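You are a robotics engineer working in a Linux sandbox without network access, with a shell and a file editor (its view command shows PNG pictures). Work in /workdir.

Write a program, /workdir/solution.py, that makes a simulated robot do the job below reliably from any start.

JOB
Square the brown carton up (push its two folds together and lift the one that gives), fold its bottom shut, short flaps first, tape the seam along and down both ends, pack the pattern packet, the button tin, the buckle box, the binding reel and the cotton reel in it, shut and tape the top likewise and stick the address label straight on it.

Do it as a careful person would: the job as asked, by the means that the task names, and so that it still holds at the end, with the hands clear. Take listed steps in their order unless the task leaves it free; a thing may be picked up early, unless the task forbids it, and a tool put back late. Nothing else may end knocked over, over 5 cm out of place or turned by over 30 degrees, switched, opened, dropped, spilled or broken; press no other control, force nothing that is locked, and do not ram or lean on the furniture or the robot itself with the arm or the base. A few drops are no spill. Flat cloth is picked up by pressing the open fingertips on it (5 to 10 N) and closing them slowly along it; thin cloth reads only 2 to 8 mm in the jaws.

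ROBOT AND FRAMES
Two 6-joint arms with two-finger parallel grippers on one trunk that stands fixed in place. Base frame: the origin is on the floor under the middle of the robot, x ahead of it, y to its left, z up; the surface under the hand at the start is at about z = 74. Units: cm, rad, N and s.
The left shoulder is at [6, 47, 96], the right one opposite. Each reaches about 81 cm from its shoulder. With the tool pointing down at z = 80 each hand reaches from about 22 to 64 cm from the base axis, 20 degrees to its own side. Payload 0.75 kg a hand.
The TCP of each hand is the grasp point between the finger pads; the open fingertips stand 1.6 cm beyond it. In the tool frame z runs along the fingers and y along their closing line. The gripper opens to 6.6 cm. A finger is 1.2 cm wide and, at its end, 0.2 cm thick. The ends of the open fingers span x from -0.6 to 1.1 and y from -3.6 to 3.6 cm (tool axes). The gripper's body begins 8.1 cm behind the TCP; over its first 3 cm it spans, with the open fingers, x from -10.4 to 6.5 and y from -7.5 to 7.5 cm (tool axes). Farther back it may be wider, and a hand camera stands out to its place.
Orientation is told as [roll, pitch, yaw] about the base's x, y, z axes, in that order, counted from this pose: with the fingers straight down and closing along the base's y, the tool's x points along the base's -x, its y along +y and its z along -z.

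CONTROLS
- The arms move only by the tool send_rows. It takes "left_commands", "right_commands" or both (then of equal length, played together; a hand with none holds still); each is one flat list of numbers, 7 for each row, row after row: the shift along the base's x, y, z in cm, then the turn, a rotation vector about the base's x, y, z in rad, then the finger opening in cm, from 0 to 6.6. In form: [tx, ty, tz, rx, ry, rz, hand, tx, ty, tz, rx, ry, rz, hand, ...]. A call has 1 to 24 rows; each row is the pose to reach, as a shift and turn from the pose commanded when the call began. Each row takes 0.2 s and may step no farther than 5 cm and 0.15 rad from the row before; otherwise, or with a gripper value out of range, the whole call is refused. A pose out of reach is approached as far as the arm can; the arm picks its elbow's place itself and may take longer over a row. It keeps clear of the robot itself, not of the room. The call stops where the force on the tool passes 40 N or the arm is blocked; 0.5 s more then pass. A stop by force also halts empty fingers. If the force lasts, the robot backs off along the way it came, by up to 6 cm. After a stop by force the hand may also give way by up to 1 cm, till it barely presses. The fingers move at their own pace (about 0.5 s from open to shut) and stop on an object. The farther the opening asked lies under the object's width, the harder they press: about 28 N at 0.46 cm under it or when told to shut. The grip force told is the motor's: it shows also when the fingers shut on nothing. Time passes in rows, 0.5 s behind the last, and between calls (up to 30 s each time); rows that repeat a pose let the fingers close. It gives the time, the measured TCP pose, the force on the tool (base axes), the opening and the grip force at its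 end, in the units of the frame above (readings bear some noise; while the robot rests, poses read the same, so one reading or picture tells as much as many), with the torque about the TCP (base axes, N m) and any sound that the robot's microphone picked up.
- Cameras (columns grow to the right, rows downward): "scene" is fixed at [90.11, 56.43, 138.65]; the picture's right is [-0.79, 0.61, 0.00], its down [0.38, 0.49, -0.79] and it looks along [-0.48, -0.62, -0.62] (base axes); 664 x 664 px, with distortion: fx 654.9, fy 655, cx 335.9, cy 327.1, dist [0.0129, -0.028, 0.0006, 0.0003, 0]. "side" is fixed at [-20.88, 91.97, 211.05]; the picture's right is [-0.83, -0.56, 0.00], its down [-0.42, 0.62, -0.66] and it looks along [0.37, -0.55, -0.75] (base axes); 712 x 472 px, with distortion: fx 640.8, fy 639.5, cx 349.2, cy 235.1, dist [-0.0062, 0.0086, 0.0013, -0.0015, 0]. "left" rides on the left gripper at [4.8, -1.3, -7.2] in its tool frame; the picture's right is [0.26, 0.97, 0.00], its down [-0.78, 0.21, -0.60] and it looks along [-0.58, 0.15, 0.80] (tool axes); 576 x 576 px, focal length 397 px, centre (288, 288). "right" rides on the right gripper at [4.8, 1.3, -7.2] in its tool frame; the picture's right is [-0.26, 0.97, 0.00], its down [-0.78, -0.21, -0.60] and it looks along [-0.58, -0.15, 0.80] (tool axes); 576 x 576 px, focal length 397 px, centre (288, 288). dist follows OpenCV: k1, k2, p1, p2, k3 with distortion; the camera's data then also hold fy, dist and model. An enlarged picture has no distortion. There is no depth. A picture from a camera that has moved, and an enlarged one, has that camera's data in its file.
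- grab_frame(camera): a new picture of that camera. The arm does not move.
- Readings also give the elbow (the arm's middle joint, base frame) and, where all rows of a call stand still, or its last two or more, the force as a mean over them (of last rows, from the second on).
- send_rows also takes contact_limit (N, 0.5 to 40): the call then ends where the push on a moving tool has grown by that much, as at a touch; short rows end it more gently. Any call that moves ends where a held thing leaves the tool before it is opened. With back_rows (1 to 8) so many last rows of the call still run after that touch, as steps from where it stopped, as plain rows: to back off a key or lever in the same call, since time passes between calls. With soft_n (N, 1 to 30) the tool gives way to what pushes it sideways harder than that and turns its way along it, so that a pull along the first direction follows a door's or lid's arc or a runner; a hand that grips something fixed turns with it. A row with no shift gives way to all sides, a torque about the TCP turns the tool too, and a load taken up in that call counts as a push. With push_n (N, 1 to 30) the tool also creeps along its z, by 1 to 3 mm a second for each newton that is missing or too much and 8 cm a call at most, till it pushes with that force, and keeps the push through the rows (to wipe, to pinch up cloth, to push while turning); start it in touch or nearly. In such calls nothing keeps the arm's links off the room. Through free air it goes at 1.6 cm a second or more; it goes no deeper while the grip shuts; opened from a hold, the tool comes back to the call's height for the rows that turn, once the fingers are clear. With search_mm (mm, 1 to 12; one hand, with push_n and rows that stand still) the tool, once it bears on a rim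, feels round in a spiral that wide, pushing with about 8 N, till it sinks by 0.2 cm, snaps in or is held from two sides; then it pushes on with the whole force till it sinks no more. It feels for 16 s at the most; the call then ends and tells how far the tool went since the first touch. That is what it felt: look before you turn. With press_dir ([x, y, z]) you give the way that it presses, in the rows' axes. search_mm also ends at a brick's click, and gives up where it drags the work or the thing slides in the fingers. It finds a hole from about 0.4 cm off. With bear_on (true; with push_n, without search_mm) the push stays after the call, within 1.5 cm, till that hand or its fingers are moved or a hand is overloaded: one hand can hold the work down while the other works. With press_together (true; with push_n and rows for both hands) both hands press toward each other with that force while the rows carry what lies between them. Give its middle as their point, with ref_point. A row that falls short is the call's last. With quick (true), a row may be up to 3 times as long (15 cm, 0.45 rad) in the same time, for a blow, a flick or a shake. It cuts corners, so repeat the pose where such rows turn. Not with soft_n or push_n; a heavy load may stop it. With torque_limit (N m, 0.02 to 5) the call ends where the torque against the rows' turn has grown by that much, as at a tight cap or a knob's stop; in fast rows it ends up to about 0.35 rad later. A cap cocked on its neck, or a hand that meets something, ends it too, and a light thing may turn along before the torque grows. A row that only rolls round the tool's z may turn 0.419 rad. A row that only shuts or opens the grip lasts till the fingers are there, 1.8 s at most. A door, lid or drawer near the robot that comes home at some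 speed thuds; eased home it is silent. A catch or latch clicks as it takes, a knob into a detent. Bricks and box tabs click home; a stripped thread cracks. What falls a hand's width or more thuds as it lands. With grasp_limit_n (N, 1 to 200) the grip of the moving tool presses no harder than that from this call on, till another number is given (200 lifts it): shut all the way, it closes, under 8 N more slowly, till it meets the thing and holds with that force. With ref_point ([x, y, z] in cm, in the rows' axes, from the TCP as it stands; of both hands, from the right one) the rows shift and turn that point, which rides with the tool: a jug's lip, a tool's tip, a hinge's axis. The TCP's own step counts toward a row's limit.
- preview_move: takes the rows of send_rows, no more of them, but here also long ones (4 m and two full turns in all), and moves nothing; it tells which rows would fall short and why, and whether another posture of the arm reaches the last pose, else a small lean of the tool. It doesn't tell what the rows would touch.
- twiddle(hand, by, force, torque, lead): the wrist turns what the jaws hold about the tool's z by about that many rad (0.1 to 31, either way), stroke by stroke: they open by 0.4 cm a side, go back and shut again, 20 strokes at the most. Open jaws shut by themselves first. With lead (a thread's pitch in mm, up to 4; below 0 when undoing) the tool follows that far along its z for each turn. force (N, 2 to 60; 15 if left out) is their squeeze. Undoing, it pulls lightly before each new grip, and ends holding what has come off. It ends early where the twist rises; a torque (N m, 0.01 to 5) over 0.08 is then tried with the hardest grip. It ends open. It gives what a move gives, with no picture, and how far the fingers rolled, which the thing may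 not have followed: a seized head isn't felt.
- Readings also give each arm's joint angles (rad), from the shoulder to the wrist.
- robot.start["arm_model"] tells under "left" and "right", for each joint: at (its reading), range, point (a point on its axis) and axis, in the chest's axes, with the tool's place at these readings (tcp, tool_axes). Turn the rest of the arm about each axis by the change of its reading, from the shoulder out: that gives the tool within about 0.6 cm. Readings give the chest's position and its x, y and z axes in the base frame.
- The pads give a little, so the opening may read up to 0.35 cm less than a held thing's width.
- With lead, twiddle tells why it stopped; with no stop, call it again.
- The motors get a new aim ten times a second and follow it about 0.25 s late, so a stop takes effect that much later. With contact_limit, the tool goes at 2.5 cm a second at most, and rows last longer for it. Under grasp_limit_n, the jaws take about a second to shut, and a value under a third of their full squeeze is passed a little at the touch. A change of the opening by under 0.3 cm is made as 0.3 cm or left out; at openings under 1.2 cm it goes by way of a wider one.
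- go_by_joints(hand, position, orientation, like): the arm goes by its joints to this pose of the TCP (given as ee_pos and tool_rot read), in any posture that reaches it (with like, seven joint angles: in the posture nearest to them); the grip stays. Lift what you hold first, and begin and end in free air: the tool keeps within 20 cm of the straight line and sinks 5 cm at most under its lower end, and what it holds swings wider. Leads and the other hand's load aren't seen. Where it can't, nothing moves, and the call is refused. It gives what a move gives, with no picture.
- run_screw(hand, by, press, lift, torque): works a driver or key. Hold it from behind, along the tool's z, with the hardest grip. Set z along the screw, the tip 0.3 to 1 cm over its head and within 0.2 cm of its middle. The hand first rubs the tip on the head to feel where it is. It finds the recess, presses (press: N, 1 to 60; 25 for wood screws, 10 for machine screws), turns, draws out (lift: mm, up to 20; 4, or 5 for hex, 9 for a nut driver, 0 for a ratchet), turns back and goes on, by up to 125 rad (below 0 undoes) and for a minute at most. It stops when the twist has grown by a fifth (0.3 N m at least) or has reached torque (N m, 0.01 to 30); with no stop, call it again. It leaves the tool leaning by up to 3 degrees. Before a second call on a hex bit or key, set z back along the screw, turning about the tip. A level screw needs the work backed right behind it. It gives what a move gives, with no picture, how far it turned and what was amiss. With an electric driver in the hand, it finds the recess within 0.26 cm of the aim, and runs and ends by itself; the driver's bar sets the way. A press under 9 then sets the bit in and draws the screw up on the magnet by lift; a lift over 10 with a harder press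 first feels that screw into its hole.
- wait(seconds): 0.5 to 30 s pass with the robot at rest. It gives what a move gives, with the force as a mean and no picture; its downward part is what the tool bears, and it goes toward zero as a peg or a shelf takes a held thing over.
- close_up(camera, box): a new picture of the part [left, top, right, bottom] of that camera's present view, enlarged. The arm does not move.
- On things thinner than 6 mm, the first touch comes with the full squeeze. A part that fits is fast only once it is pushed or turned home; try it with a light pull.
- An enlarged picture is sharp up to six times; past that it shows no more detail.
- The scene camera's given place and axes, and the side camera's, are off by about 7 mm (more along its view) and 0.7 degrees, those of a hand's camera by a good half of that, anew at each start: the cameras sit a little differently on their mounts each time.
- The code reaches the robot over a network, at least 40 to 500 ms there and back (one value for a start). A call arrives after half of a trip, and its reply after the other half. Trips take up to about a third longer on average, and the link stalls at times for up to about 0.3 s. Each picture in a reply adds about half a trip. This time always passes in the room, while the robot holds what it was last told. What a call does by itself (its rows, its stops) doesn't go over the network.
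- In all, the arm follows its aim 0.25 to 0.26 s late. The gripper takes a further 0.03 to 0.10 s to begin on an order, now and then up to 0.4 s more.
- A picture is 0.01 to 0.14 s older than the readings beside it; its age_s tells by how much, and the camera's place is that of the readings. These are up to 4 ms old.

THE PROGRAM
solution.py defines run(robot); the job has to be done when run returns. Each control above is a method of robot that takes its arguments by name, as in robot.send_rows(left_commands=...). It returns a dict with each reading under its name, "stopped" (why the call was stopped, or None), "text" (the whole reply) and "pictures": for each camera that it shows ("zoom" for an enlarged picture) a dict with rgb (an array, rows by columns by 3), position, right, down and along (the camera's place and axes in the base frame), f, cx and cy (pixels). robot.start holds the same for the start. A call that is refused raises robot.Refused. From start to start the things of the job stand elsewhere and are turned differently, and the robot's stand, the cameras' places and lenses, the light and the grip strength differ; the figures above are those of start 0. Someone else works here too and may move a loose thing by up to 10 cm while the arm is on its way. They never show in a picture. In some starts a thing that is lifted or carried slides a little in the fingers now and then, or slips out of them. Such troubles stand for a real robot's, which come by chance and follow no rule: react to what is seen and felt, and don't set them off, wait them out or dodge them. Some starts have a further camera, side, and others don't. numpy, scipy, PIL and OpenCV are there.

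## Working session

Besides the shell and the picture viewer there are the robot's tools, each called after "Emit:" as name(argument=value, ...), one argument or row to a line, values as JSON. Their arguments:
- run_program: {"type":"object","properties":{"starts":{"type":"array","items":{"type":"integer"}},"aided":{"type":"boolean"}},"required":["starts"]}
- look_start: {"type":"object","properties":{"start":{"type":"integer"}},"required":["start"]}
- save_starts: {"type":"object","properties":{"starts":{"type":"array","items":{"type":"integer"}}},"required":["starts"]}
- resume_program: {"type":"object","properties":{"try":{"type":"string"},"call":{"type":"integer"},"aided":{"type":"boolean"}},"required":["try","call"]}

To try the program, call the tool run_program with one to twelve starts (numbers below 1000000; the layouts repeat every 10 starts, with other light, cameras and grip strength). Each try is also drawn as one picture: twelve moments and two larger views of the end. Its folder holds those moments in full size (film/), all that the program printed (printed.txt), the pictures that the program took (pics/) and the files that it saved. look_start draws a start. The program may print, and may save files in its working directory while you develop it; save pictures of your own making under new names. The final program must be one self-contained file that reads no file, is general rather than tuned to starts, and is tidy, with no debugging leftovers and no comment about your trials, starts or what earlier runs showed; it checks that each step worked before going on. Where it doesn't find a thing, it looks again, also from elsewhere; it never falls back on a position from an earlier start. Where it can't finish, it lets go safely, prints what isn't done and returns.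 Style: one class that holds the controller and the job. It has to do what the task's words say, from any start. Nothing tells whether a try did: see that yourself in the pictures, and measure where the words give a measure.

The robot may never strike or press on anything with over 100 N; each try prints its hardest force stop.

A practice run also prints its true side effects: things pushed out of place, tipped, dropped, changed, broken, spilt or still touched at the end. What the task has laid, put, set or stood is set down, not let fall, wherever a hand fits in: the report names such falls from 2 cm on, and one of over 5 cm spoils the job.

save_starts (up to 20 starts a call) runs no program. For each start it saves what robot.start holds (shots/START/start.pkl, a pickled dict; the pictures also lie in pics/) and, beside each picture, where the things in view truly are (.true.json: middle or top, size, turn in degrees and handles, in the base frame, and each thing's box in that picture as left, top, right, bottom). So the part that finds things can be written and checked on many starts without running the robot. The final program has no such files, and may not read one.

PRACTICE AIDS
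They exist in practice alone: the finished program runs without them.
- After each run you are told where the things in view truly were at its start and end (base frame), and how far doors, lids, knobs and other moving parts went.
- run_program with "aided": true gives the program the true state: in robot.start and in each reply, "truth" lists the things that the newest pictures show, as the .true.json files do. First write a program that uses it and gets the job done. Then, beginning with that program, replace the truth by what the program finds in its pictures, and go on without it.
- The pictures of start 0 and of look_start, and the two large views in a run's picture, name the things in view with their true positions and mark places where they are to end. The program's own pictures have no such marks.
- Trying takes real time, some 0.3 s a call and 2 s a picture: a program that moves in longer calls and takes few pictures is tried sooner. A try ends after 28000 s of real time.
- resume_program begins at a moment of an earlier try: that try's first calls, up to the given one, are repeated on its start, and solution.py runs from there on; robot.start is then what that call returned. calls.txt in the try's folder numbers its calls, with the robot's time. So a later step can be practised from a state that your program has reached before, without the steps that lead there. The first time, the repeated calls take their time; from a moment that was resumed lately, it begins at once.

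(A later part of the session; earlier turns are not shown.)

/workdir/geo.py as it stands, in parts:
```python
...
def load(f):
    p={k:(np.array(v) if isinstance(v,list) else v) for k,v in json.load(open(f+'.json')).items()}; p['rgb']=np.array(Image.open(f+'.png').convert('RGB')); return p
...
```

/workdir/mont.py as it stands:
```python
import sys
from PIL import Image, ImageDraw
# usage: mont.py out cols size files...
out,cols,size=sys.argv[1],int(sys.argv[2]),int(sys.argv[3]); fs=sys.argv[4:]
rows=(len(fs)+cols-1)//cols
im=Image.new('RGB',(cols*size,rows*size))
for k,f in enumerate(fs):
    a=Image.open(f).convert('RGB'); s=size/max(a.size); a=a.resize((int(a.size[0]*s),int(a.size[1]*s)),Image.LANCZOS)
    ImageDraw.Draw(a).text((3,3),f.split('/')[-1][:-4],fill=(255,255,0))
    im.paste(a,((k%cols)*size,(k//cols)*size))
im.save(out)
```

View /workdir/v/m.png

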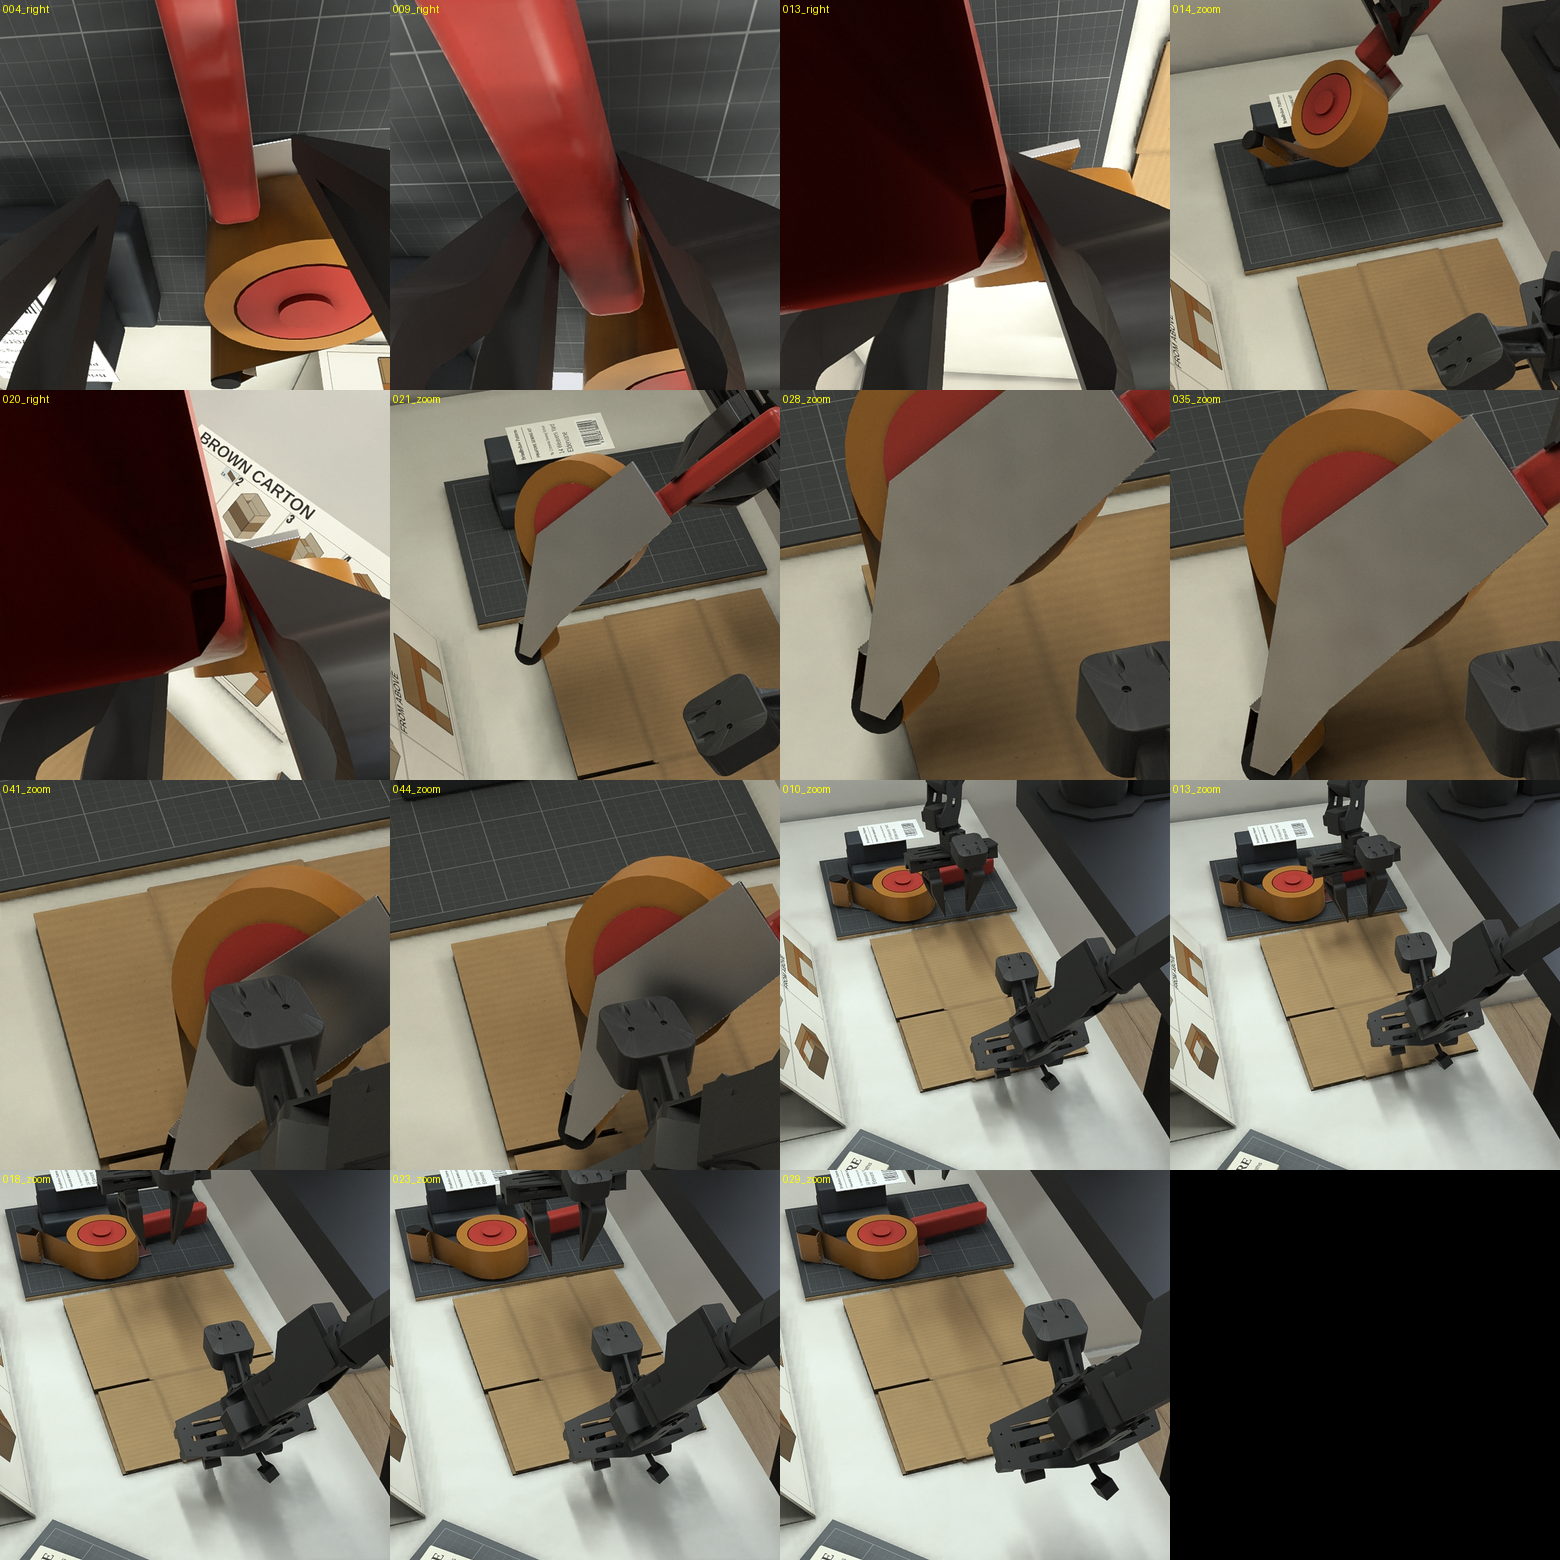

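```bash
cd /workdir && ls && cat base.py
```

```text
base.py
exp.py
fitk.py
geo.py
keys
kin.py
last.sh
lastn.sh
lib.py
log.txt
mkkeys.py
mont.py
pics
runs
shots
solution.py
start0
v
import numpy as np, json, pickle
import cv2
from scipy.spatial.transform import Rotation as Rot
R0=np.diag([-1.,1,-1])
def toolR(rpy): return Rot.from_euler('xyz',rpy).as_matrix()@R0
def rpy_of(R): return Rot.from_matrix(R@R0).as_euler('xyz')
def rv(v): return Rot.from_rotvec(v).as_matrix()
def logR(R): return Rot.from_matrix(R).as_rotvec()
def A(*x): return np.array(x,float)
def unit(v): v=np.asarray(v,float); return v/np.linalg.norm(v)
def frame(z,y):
    z=unit(z); y=np.asarray(y,float); y=unit(y-z*(y@z)); return np.column_stack([np.cross(y,z),y,z])
np.set_printoptions(precision=2,suppress=True,linewidth=200)
class Dev:
    def __init__(s,robot):
        s.r=robot; s.last=robot.start
        s.cmd={h:(np.array(s.last[h+'_ee_pos']),toolR(s.last[h+'_tool_rot'])) for h in ('left','right')}
        s.grip={h:min(6.6,s.last[h+'_finger_gap']+0.01) for h in ('left','right')}
    def pose(s,h): return np.array(s.last[h+'_ee_pos']),toolR(s.last[h+'_tool_rot'])
    def show(s,h,tag=''):
        l=s.last; p,R=s.pose(h)
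        print(tag,h,'t',l['time'],'p',p,'err',p-s.cmd[h][0],'rerr',logR(R@s.cmd[h][1].T),'F',l[h+'_wrist_force'],'gap',l[h+'_finger_gap'],l[h+'_finger_force'],'stop',l['stopped'])
    def go(s,goals,step=4.0,rstep=0.13,**kw):
        # goals: {hand:(p,R,grip)}
        n=1
        G={}
        for h,(p,R,g) in goals.items():
            p0,Rc=s.cmd[h]
            p=p0 if p is None else np.asarray(p,float); R=Rc if R is None else R; g=s.grip[h] if g is None else g
            G[h]=(p,R,g)
            n=max(n,int(np.ceil(np.linalg.norm(p-p0)/step)),int(np.ceil(np.linalg.norm(logR(R@Rc.T))/rstep)))
        paths={}
        for h,(p,R,g) in G.items():
            p0,Rc=s.cmd[h]; w=logR(R@Rc.T)
            paths[h]=[(p0+(p-p0)*i/n,rv(w*i/n)@Rc,g) for i in range(1,n+1)]
        return s.play(paths,**kw)
    def play(s,paths,**kw):
        n=len(next(iter(paths.values())))
        for a in range(0,n,24):
            args={}
            for h,P in paths.items():
                p0,Rc=s.cmd[h]; rows=[]
                for p,R,g in P[a:a+24]: rows+=list(p-p0)+list(logR(R@Rc.T))+[g]
                args[h+'_commands']=[float(x) for x in rows]
            s.last=s.r.send_rows(**args,**kw)
            for h,P in paths.items():
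                p,R,g=P[a:a+24][-1]; s.cmd[h]=(p,R); s.grip[h]=g
            if s.last['stopped']:
                pass
                for h in paths: s.cmd[h]=s.pose(h)
                break
        return s.last
    def mv(s,h,p=None,R=None,g=None,**kw): return s.go({h:(p,R,g)},**kw)
    def pic(s,c):
        r=s.r.grab_frame(camera=c); s.truth={t['name']:t for t in r.get('truth',[])}; return r['pictures'][c]
    def zoom(s,c,box): return s.r.close_up(camera=c,box=[int(b) for b in box])['pictures']['zoom']
def proj(pic,P):
    P=np.asarray(P,float)-pic['position']
    x,y,z=P@pic['right'],P@pic['down'],P@pic['along']
    return np.stack([pic['cx']+pic['f']*x/z,pic['cy']+pic['f']*y/z],-1)
```

```bash
cd /workdir && cat kin.py && cat exp.py && cat last.sh lastn.sh
```

```text
# analytic kinematics of the two arms
SH={'left':A(6,47,96),'right':A(6,-47,96)}
SG={'left':-1.,'right':1.}
L1=30.594; OFF=np.arctan2(6,30); L2=30.0; L3=19.97
LIM=np.array([[-3.054,3.054],[-1.815,1.2217],[0.035,3.1067],[-3.054,3.054],[-1.8326,2.199],[-3.054,3.054]])
def Rz(a): c,s=np.cos(a),np.sin(a); return np.array([[c,-s,0],[s,c,0],[0,0,1]])
def Ry(a): c,s=np.cos(a),np.sin(a); return np.array([[c,0,s],[0,1,0],[-s,0,c]])
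def Rx(a): c,s=np.cos(a),np.sin(a); return np.array([[1,0,0],[0,c,-s],[0,s,c]])
def fk(h,q,all=False):
    if len(q)==7: q=[q[0],q[1]]+list(q[3:])
    s=SG[h]; B=Rz(s*q[0])
    e=SH[h]+B@Ry(q[1]+OFF)@A(0,0,L1)
    F=B@Ry(q[1]+q[2]); w=e+F@A(0,0,L2)
    R=F@Rz(s*q[3])@Ry(q[4])@Rz(s*q[5])
    p=w+R[:,2]*L3
    return (p,R,e,w) if all else (p,R)
def ik(h,p,R,flip=False):
    s=SG[h]; w=p-R[:,2]*L3-SH[h]
    az=np.arctan2(w[1],w[0]); r=np.hypot(w[0],w[1]); D=np.hypot(r,w[2])
    c=(D*D-L1*L1-L2*L2)/(2*L1*L2)
    if abs(c)>1: return None
    b=np.arccos(c); a=np.arctan2(r,w[2])-np.arctan2(L2*np.sin(b),L1+L2*np.cos(b))
    q1=a-OFF; q2=b+OFF
    M=(Rz(az)@Ry(q1+q2)).T@R
    q4=np.arccos(np.clip(M[2,2],-1,1)); q3=np.arctan2(M[1,2],M[0,2]); q5=np.arctan2(M[2,1],-M[2,0])
    if flip: q4=-q4; q3=(q3+2*np.pi)%(2*np.pi)-np.pi; q5=(q5+2*np.pi)%(2*np.pi)-np.pi
    return np.array([s*az,q1,q2,s*q3,q4,s*q5])
def wdist(h,p,R): return np.linalg.norm(p-R[:,2]*L3-SH[h])
def inlim(q,m=0.0): return q is not None and np.all(q>LIM[:,0]+m) and np.all(q<LIM[:,1]-m)
def short(n): return n.replace('brown carton','C').replace(' flap','').replace('bottom','B').replace('top','T').replace(' ','')
def angles(tr):
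    T=tr.values() if isinstance(tr,dict) else tr
    out=' '.join(f"{short(t['name'])[1:]}={t['now']:.0f}" for t in T if 'now' in t)
    for t in T:
        if t['name']=='brown carton': out+=f" C={t['centre']} yaw {t['yaw']} tilt {t['tilt']}"
    return out
def around(pic,P,half):
    u,v=proj(pic,P); r=half*pic['f']/np.linalg.norm(np.asarray(P)-pic['position'])
    H,W=pic['rgb'].shape[:2]; r=min(r,H/2-1); u=np.clip(u,r,W-r); v=np.clip(v,r,H-r)
    return [u-r,v-r,u+r,v+r]
UP=A(0,0,1)
_log=open('log.txt','w')
def log(*a):
    s=' '.join(f'{x:.2f}' if isinstance(x,float) else str(x) for x in a); _log.write(s+'\n'); _log.flush()
def show(s,h,tag=''):
    l=s.last; p,R=s.pose(h)
    log(tag,h[0],'t',l['time'],'p',p,'e',p-s.cmd[h][0],'re',logR(R@s.cmd[h][1].T),'F',l[h+'_wrist_force'],'g',l[h+'_finger_gap'],l[h+'_finger_force'],l['stopped'] or '')
Dev.show=show
def settle(s,goals,tol=0.15,n=3):
    for k in range(n):
        G={}
        for h,(p,R) in goals.items():
            pm,Rm=s.pose(h); e=p-pm; w=logR(R@Rm.T)
            if np.linalg.norm(e)>tol or np.linalg.norm(w)>0.02:
                pc,Rc=s.cmd[h]; G[h]=(pc+e*0.9,rv(w*0.8)@Rc,None)
        if not G: break
        s.go(G)
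Dev.settle=settle
def touch(s,h,d,dist,lim=6,step=0.4):
    pc,Rc=s.cmd[h]; off=s.pose(h)[0]-pc
    n=int(np.ceil(dist/step)); P=[(pc+d*dist*i/n,Rc,s.grip[h]) for i in range(1,n+1)]
    s.play({h:P},contact_limit=lim)
    return s.last['stopped']
Dev.touch=touch
def tip(p,R): return p-R[:,2]*1.6
def shot(d,P,half,cam='scene'):
    r=d.r.close_up(camera=cam,box=[int(b) for b in around(d.fixed[cam],P,half)]); d.truth={t['name']:t for t in r.get('truth',[])}
    log('   shot',len(d.shots),angles(d.truth)); d.shots.append(1); return r['pictures']['zoom']
Dev.shot=shot; Dev.shots=[]
def fixed(s): return pickle.load(open(f'/workdir/shots/{s}/start.pkl','rb'))['pictures']
REC=[]
_play=Dev.play
def play(s,paths,**kw):
    r=_play(s,paths,**kw)
    REC.append(({k:v for k,v in r.items() if k not in ('pictures',)},{h:(s.cmd[h][0].copy(),s.cmd[h][1].copy()) for h in s.cmd}))
    pickle.dump(REC,open('rec.pkl','wb'))
    return r
Dev.play=play
def jac(h,q):
    if len(q)==7: q=[q[0],q[1]]+list(q[3:])
    q=np.array(q,float); p,R=fk(h,q); J=np.zeros((6,6))
    for i in range(6):
        e=np.zeros(6); e[i]=1e-5; p2,R2=fk(h,q+e); J[:3,i]=(p2-p)/1e-5; J[3:,i]=logR(R2@R.T)/1e-5
    return J
def show(s,h,tag=''):
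    l=s.last; p,R=s.pose(h)
    log(tag,h[0],'t',round(l['time']),'p',p,'e',p-s.cmd[h][0],'F',np.round(l[h+'_wrist_force']).astype(int),'g',l[h+'_finger_gap'],(l['stopped'] or '').split('):')[-1][:30])
Dev.show=show
def angles(tr):
    T=tr.values() if isinstance(tr,dict) else tr
    T={short(t['name'])[1:]:t for t in T if t['name'].startswith('brown')}
    out=''
    for n in ('rightwall','leftwall','backwall'):
        if n in T: out+=f"th={T[n]['now'] if n!='backwall' else 180-T[n]['now']:.1f}"; break
    for e in 'BT':
        out+=' '+e+'['+' '.join(f"{n[0]}{T[n+e]['now']:.0f}" for n in ('front','back','left','right') if n+e in T)+']'
    if '' in T: t=T['']; out+=f" C={t['centre']} yaw {t['yaw']} tilt {t['tilt']}"
    return out
def which(robot):
    import glob
    key=robot.start['pictures']['scene']['rgb'][::16,::16].astype(int)
    for f in glob.glob('/workdir/keys/*.npy'):
        if np.abs(np.load(f)-key).mean()<0.01: return int(f.split('/')[-1][:-4])
KP=A(76,150,230,65,100,15)
def q6(s,h):
    q=np.array(s.last[h+'_joint angles']); return np.r_[q[:2],q[3:]]
Dev.q=q6
def ik_near(h,p,R,q0):
    best=None
    for f in (False,True):
        q=ik(h,p,R,f)
        if q is None: return None
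        c=np.abs(q-q0).sum()+(0 if inlim(q) else 100)
        if best is None or c<best[0]: best=(c,q)
    return best[1]
def pushed(s,h,p,R,F):
    q=ik_near(h,p,R,s.q(h)); J=jac(h,q); dq=(J[:3].T@F)/100/KP
    return fk(h,q+dq)
Dev.pushed=pushed
def movej(s,goals,speed=1.0):
    Q={}; n=1
    for h,(p,R,g) in goals.items():
        q0=ik_near(h,*s.cmd[h],s.q(h)); q1=ik_near(h,p,R,q0)
        if not inlim(q1): log('movej: bad goal',h,q1)
        Q[h]=(q0,q1,s.grip[h] if g is None else g)
        P=[fk(h,q0+(q1-q0)*a) for a in np.linspace(0,1,21)]
        n=max(n,int(np.ceil(20*max(max(np.linalg.norm(b[0]-a[0])/4.0,np.linalg.norm(logR(b[1]@a[1].T))/0.13) for a,b in zip(P,P[1:]))/speed)))
    return s.play({h:[fk(h,q0+(q1-q0)*i/n)+(g,) for i in range(1,n+1)] for h,(q0,q1,g) in Q.items()})
Dev.movej=movej
def tr(d,name):
    for t in d.last['truth']:
        if t['name']==name: return {k:v for k,v in t.items() if k in ('centre','yaw','tilt','handles','foot_top_z')}
def opening(d):
    C=A(43,3.5,74); w=A(1,0,0); v=A(0,1,0); up=UP; g=4
    tl=np.radians(30); RL=frame(-v*np.sin(tl)-up*np.cos(tl),w)
    tr_=np.radians(14); RR=frame(v*np.sin(tr_)-up*np.cos(tr_),-w)
    pl=C+v*13; pr=C-v*27.3
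    d.go({'left':(tip(pl+up*10,RL),RL,g),'right':(tip(pr+up*10,RR),RR,g)})
    d.go({'left':(tip(pl+up*1.5,RL),RL,g),'right':(tip(pr+up*1.5,RR),RR,g)})
    for h in ('left','right'):
        d.touch(h,-up,4,lim=6); d.show(h,'touch')
    PL=d.pose('left')[0]-v*1.3; PR=d.pose('right')[0]+v*0.5
    def st(pl,pr,F,step=0.5,RL=RL):
        u=unit(pr-pl)
        d.go({'left':d.pushed('left',pl,RL,u*F)+(None,),'right':d.pushed('right',pr,RR,-u*F)+(None,)},step=step); d.show('left'); d.show('right'); log(angles(d.last['truth']))
    st(PL,PR,5); st(PL,PR,14); st(PL,PR+up*4,14); d.shot(C-v*7+up*5,30)
    st(PL,PR+up*4,22); st(PL,PR+up*4,28); d.shot(C-v*7+up*5,30)
    st(PL,PR+up*4.5+v*0.5,8)
    for th in (30,45,60,75,90):
        t=np.radians(th); st(PL,PR+15*(up*np.sin(t)+v*(1-np.cos(t)))-up*2*max(0,np.sin(t)-0.5),5,step=1)
        if th in (45,90): d.shot(C-v*2+up*5,25)
    d.go({'right':(d.cmd['right'][0]-v*5,None,None),'left':(d.cmd['left'][0]+v*5+up*2,None,None)},step=1); log(angles(d.last['truth']))
    d.go({'right':(d.cmd['right'][0]-v*8+up*5,None,None),'left':(d.cmd['left'][0]+v*8+up*10,None,None)},step=3); log(angles(d.last['truth']))
    d.last=d.r.wait(seconds=5); d.shot(C-v*2+up*5,25)
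def gunframe(c,yaw): return np.array(c),Rz(np.radians(yaw))
def gun(d):
    c,G=gunframe([44.5,-34.1,77.8],7); up=UP
    R=frame(-up,G[:,1]); gp=A(-5.0,-1.7,-0.3); P=c+G@gp
    d.go({'right':(P+up*10,R,6.6),'left':(A(40,25,95),None,None)}); d.settle({'right':(P+up*4,R)}); d.pic('right'); d.settle({'right':(P,R)}); d.show('right')
    d.mv('right',g=0); d.show('right','grip'); d.pic('right'); log(tr(d,'red tape gun'))
    pm,Rm=d.pose('right'); Rg=Rm.T@G; roller=Rm.T@(c+G@A(14.25,-5,0)-pm)
    d.mv('right',P+up*4,step=1); d.show('right','lift'); log(tr(d,'red tape gun'))
    d.mv('right',P+up*18,step=2); d.show('right','lift'); log(tr(d,'red tape gun')); d.pic('right'); d.shot(P+up*15,25)
    def pose(rp,t,lean):
        zg=np.cross(up,t); xg=-up*np.cos(lean)-t*np.sin(lean); Gw=np.column_stack([xg,np.cross(zg,xg),zg]); Rt=Gw@Rg.T
        return rp-Rt@roller,Rt
    t=A(-0.5,0.866,0); s0=A(48,-17,76.4); lean=np.radians(40)
    p,Rt=pose(s0+up*8,t,lean); log(ik('right',p,Rt))
    d.movej({'right':(p,Rt,None)},0.6); d.show('right','upright'); d.pic('right'); d.shot(s0+up*10,20); log(tr(d,'red tape gun'))
    RL=frame(A(0.2,-0.4,-1),A(1,0,0)); d.go({'left':(tip(A(50,10,78),RL),RL,4)}); d.touch('left',-up,5,lim=6); d.mv('left',d.cmd['left'][0]-up*0.7)
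    d.mv('right',pose(s0+up*3,t,lean)[0],step=1); d.shot(s0+up*3,10)
    for k in range(5):
        d.mv('right',d.cmd['right'][0]-up*1,step=0.5); d.show('right','down'); log(tr(d,'red tape gun'))
    d.shot(s0+up*3,10)
    for k in range(4):
        d.mv('right',d.cmd['right'][0]+t*3,step=0.5); d.show('right','roll'); log(tr(d,'red tape gun'))
    d.shot(s0+up*3+t*6,12)
    d.mv('right',d.cmd['right'][0]+up*6,step=0.5); d.show('right','up'); d.shot(s0+up*5+t*6,14)
def run(robot):
    S=which(robot); log('start',S)
    d=Dev(robot); d.fixed=robot.start['pictures']
    {13:opening,3:gun}[S](d)
#!/bin/bash
# last.sh [cols] [size] : log and montage of the newest run
cd /workdir; R=$(ls -d runs/* | tail -1); echo $R; date +%T
[ -f $R/log.txt ] && cut -c1-200 $R/log.txt | tail -${3:-70}
python3 mont.py v/m.png ${1:-3} ${2:-440} $(ls $R/pics/*.png | grep -v /000_ | tail -${4:-12})
#!/bin/bash
# lastn.sh n cols size loglines npics : logs and montage of the newest n runs
cd /workdir; date +%T; F=""
for R in $(ls -d runs/* | sort -V | tail -$1); do echo "== $R"; [ -f $R/log.txt ] && cut -c1-200 $R/log.txt | tail -${4:-40}; F="$F $(ls $R/pics/*.png | grep -v /000_ | tail -${5:-12})"; done
python3 mont.py v/m.png ${2:-3} ${3:-440} $F
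```

View /workdir/start0/pics/000_scene.png

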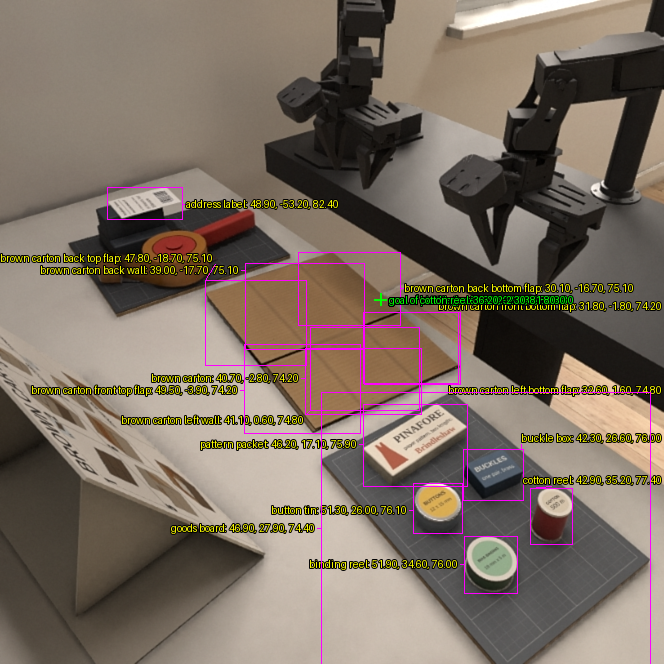

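```bash
cd /workdir && ls runs/010_start3 runs/010_start3/pics runs/010_start3/film; cat runs/010_start3/log.txt | cut -c1-220; python3 -c "
import json
for t in json.load(open('shots/3/pics/000_scene.true.json')): print(t)
" | cut -c1-400
```

```text
runs/010_start3:
calls.txt
film
film.png
log.txt
pics
printed.txt
rec.pkl
solution.py

runs/010_start3/film:
00_0s.png
01_5s.png
02_11s.png
03_19s.png
04_25s.png
05_31s.png
06_31s.png
07_36s.png
08_41s.png
09_47s.png
10_54s.png
11_55s.png

runs/010_start3/pics:
000_left.json
000_left.png
000_right.json
000_right.png
000_scene.json
000_scene.png
000_side.json
000_side.png
004_right.json
004_right.png
009_right.json
009_right.png
013_right.json
013_right.png
014_zoom.json
014_zoom.png
020_right.json
020_right.png
021_zoom.json
021_zoom.png
028_zoom.json
028_zoom.png
035_zoom.json
035_zoom.png
041_zoom.json
041_zoom.png
044_zoom.json
044_zoom.png
start 3
 r t 7 p [ 39.74 -36.34  77.49] e [-0.14 -0.21  0.91] F [ 0 -2  3] g 6.60 
grip r t 8 p [ 39.7  -36.29  77.44] e [-0.18 -0.16  0.86] F [ 0 -1  4] g 2.17 
{'centre': [44.8, -33.2, 77.8], 'yaw': 13.0, 'tilt': 0, 'foot_top_z': [74.9, 80.7], 'handles': [[36.1, -37.0, 77.8]]}
lift r t 11 p [ 38.67 -36.63  81.05] e [-1.07 -0.23 -0.45] F [ 0  1 -9] g 2.17 
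{'centre': [44.0, -33.8, 80.2], 'yaw': 11.0, 'tilt': 11, 'foot_top_z': [74.1, 86.2], 'handles': [[35.3, -37.2, 82.0]]}
lift r t 13 p [ 39.11 -36.64  94.78] e [-0.63 -0.24 -0.72] F [ 1  1 -8] g 2.15 
{'centre': [44.0, -34.5, 90.9], 'yaw': 6.0, 'tilt': 40, 'foot_top_z': [78.3, 103.4], 'handles': [[37.2, -37.0, 97.0]]}
   shot 0 th=2.0 B[f0 l0] T[l0] C=[43.0, 3.5, 74.2] yaw -90.0 tilt 0
[ 0.96  0.29  2.09 -2.58  0.89 -1.08]
upright r t 26 p [ 43.58  -8.48 101.17] e [ 0.16 -0.13 -0.19] F [ 1  0 -1] g 2.15 
   shot 1 th=2.0 B[f0 b0 l0] T[b0 l0] C=[43.0, 3.5, 74.2] yaw -90.0 tilt 0
{'centre': [47.7, -8.8, 98.3], 'yaw': -9.0, 'tilt': 116, 'foot_top_z': [83.7, 112.9], 'handles': [[39.6, -6.5, 102.7]]}
   shot 2 th=2.0 B[f0 b0 l0] T[f0 l0] C=[43.2, 3.4, 74.2] yaw -90.0 tilt 0
down r t 38 p [43.37 -8.62 94.66] e [-0.05 -0.27 -0.7 ] F [0 0 1] g 2.15 
{'centre': [47.4, -8.9, 91.5], 'yaw': -9.0, 'tilt': 115, 'foot_top_z': [76.7, 106.4], 'handles': [[39.4, -6.7, 96.2]]}
down r t 39 p [43.34 -8.65 93.64] e [-0.08 -0.3  -0.72] F [0 0 0] g 2.15 
{'centre': [47.3, -8.9, 90.5], 'yaw': -9.0, 'tilt': 115, 'foot_top_z': [75.6, 105.3], 'handles': [[39.4, -6.7, 95.1]]}
down r t 40 p [43.31 -8.66 92.63] e [-0.11 -0.31 -0.73] F [ 0 -1  0] g 2.15 
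{'centre': [47.3, -8.9, 89.5], 'yaw': -9.0, 'tilt': 115, 'foot_top_z': [74.6, 104.4], 'handles': [[39.3, -6.7, 94.1]]}
down r t 41 p [43.27 -8.72 92.13] e [-0.15 -0.37 -0.23] F [-2 -3  2] g 2.15 
{'centre': [47.3, -8.9, 89.0], 'yaw': -9.0, 'tilt': 115, 'foot_top_z': [74.3, 103.8], 'handles': [[39.2, -6.8, 93.6]]}
down r t 42 p [43.34 -8.62 91.69] e [-0.08 -0.27  0.33] F [-3 -4  6] g 2.17 
{'centre': [47.4, -8.8, 88.7], 'yaw': -8.0, 'tilt': 116, 'foot_top_z': [74.2, 103.3], 'handles': [[39.3, -6.7, 93.1]]}
   shot 3 th=2.0 B[f-0 b0 l0] T[f0 l0] C=[43.2, 3.4, 74.2] yaw -90.0 tilt 0
roll r t 45 p [42.26 -6.37 91.61] e [ 0.34 -0.62  0.25] F [-2 -6  5] g 2.17 
{'centre': [46.3, -6.7, 88.7], 'yaw': -9.0, 'tilt': 116, 'foot_top_z': [74.2, 103.2], 'handles': [[38.1, -4.5, 93.0]]}
roll r t 47 p [40.74 -3.79 91.57] e [ 0.32 -0.64  0.21] F [-2 -7  4] g 2.17 
{'centre': [44.8, -4.1, 88.7], 'yaw': -9.0, 'tilt': 116, 'foot_top_z': [74.2, 103.2], 'handles': [[36.6, -1.9, 93.0]]}
roll r t 49 p [39.31 -1.14 91.46] e [ 0.39 -0.58  0.1 ] F [-2 -6  5] g 2.17 
{'centre': [43.4, -1.5, 88.7], 'yaw': -9.0, 'tilt': 117, 'foot_top_z': [74.3, 103.1], 'handles': [[35.1, 0.7, 92.9]]}
roll r t 51 p [37.7   1.6  91.34] e [ 0.28 -0.44 -0.02] F [-1 -8  3] g 2.17 
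{'centre': [41.7, 1.2, 88.6], 'yaw': -9.0, 'tilt': 116, 'foot_top_z': [74.2, 103.0], 'handles': [[33.5, 3.4, 92.8]]}
   shot 4 th=2.0 B[f-0 b0 l0] T[f0 b0 l0] C=[43.2, 3.4, 74.2] yaw -91.0 tilt 0
up r t 54 p [37.71  1.62 94.93] e [ 0.29 -0.42 -2.43] F [  3   6 -10] g 2.17 
   shot 5 th=2.0 B[f-0 l0] T[f0 b0 l0] C=[43.2, 3.4, 74.2] yaw -91.0 tilt 0
time_s
things
```

```bash
cd /workdir && python3 mont.py v/m.png 3 520 runs/010_start3/pics/004_right.png runs/010_start3/pics/014_zoom.png runs/010_start3/pics/021_zoom.png runs/010_start3/pics/035_zoom.png runs/010_start3/pics/041_zoom.png runs/010_start3/pics/044_zoom.png; python3 -c "
import json
for t in json.load(open('shots/3/pics/000_scene.true.json'))['things']: print(t)
" | cut -c1-330
```

```text
{'name': 'brown carton', 'centre': [43.0, 3.5, 74.2], 'size': [22.0, 10.1, 0.4], 'yaw': -90.0, 'tilt': 0, 'foot_top_z': [74.0, 74.3], 'box': [326, 326, 393, 345]}
{'name': 'pattern packet', 'centre': [67.8, 29.9, 75.9], 'size': [13.0, 5.6, 2.0], 'yaw': -129.0, 'tilt': 0, 'foot_top_z': [74.9, 76.9], 'box': [165, 415, 254, 523]}
{'name': 'brown carton inside', 'top': [38.5, 3.5, 81.8], 'size': [20.8, 13.8], 'yaw': -90.0}
{'name': 'button tin', 'centre': [64.1, 39.5, 76.1], 'size': [5.4, 5.4, 2.4], 'yaw': -133.0, 'tilt': 0, 'foot_top_z': [74.9, 77.3], 'box': [231, 504, 277, 554]}
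{'name': 'buckle box', 'centre': [58.0, 32.9, 76.0], 'size': [5.6, 4.0, 2.2], 'yaw': -141.0, 'tilt': 0, 'foot_top_z': [74.9, 77.1], 'box': [266, 440, 317, 496]}
{'name': 'binding reel', 'centre': [57.8, 45.4, 76.0], 'size': [5.2, 5.2, 2.2], 'yaw': -133.0, 'tilt': 0, 'foot_top_z': [74.9, 77.1], 'box': [296, 537, 341, 588]}
{'name': 'cotton reel', 'centre': [51.7, 38.8, 77.4], 'size': [3.6, 3.6, 5.0], 'yaw': -133.0, 'tilt': 0, 'foot_top_z': [74.9, 79.9], 'box': [338, 470, 368, 514]}
{'name': 'address label', 'centre': [47.5, -45.8, 82.4], 'size': [7.6, 11.4, 0.0], 'yaw': -90.0, 'tilt': 0, 'foot_top_z': [82.3, 82.5], 'box': [211, 55, 278, 86]}
{'name': 'brown carton back bottom flap', 'centre': [34.1, -11.5, 75.1], 'handles': [[31.1, -15.0, 75.1]], 'moves': 'turns', 'axis': [0.0, -1.0, 0.0], 'pivot': [37.9, -11.5, 75.1], 'now': 0.0, 'shut_open': [90.0, 0.0], 'box': [327, 161, 406, 254]}
{'name': 'brown carton back wall', 'centre': [43.0, -11.5, 75.1], 'moves': 'turns', 'axis': [-1.0, 0.0, 0.0], 'pivot': [43.0, -22.5, 74.9], 'now': 178.0, 'shut_open': [90.0, 0.0], 'box': [271, 168, 364, 268]}
{'name': 'brown carton front bottom flap', 'centre': [34.1, 3.5, 74.2], 'handles': [[31.1, 7.1, 74.2]], 'moves': 'turns', 'axis': [0.0, 1.0, 0.0], 'pivot': [37.9, 3.5, 74.2], 'now': 0.0, 'shut_open': [90.0, 0.0], 'box': [363, 245, 439, 327]}
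{'name': 'brown carton left bottom flap', 'centre': [34.5, 7.0, 74.8], 'handles': [[31.5, 4.6, 74.9]], 'moves': 'turns', 'axis': [0.0, -1.0, 0.03], 'pivot': [38.3, 7.0, 74.8], 'now': 0.0, 'shut_open': [90.0, 0.0], 'box': [361, 246, 437, 326]}
{'name': 'brown carton left wall', 'centre': [43.0, 7.0, 74.8], 'moves': 'turns', 'axis': [-1.0, 0.0, 0.0], 'pivot': [43.0, -0.5, 74.9], 'now': 2.0, 'shut_open': [90.0, 0.0], 'box': [304, 255, 391, 343]}
{'name': 'brown carton back top flap', 'centre': [51.9, -11.5, 75.1], 'handles': [[54.9, -11.5, 75.1]], 'moves': 'turns', 'axis': [0.0, 1.0, 0.0], 'pivot': [48.1, -11.5, 75.1], 'now': 0.0, 'shut_open': [90.0, 0.0], 'box': [230, 179, 302, 277]}
{'name': 'brown carton front top flap', 'centre': [51.9, 3.5, 74.2], 'handles': [[54.9, 3.5, 74.2]], 'moves': 'turns', 'axis': [0.0, -1.0, 0.0], 'pivot': [48.1, 3.5, 74.2], 'now': 0.0, 'shut_open': [90.0, 0.0], 'box': [248, 252, 327, 356]}
{'name': 'brown carton left top flap', 'centre': [51.5, 7.0, 74.8], 'handles': [[54.5, 7.0, 74.8]], 'moves': 'turns', 'axis': [0.0, 1.0, -0.03], 'pivot': [47.7, 7.0, 74.8], 'now': 0.0, 'shut_open': [90.0, 0.0], 'box': [258, 268, 329, 353]}
```

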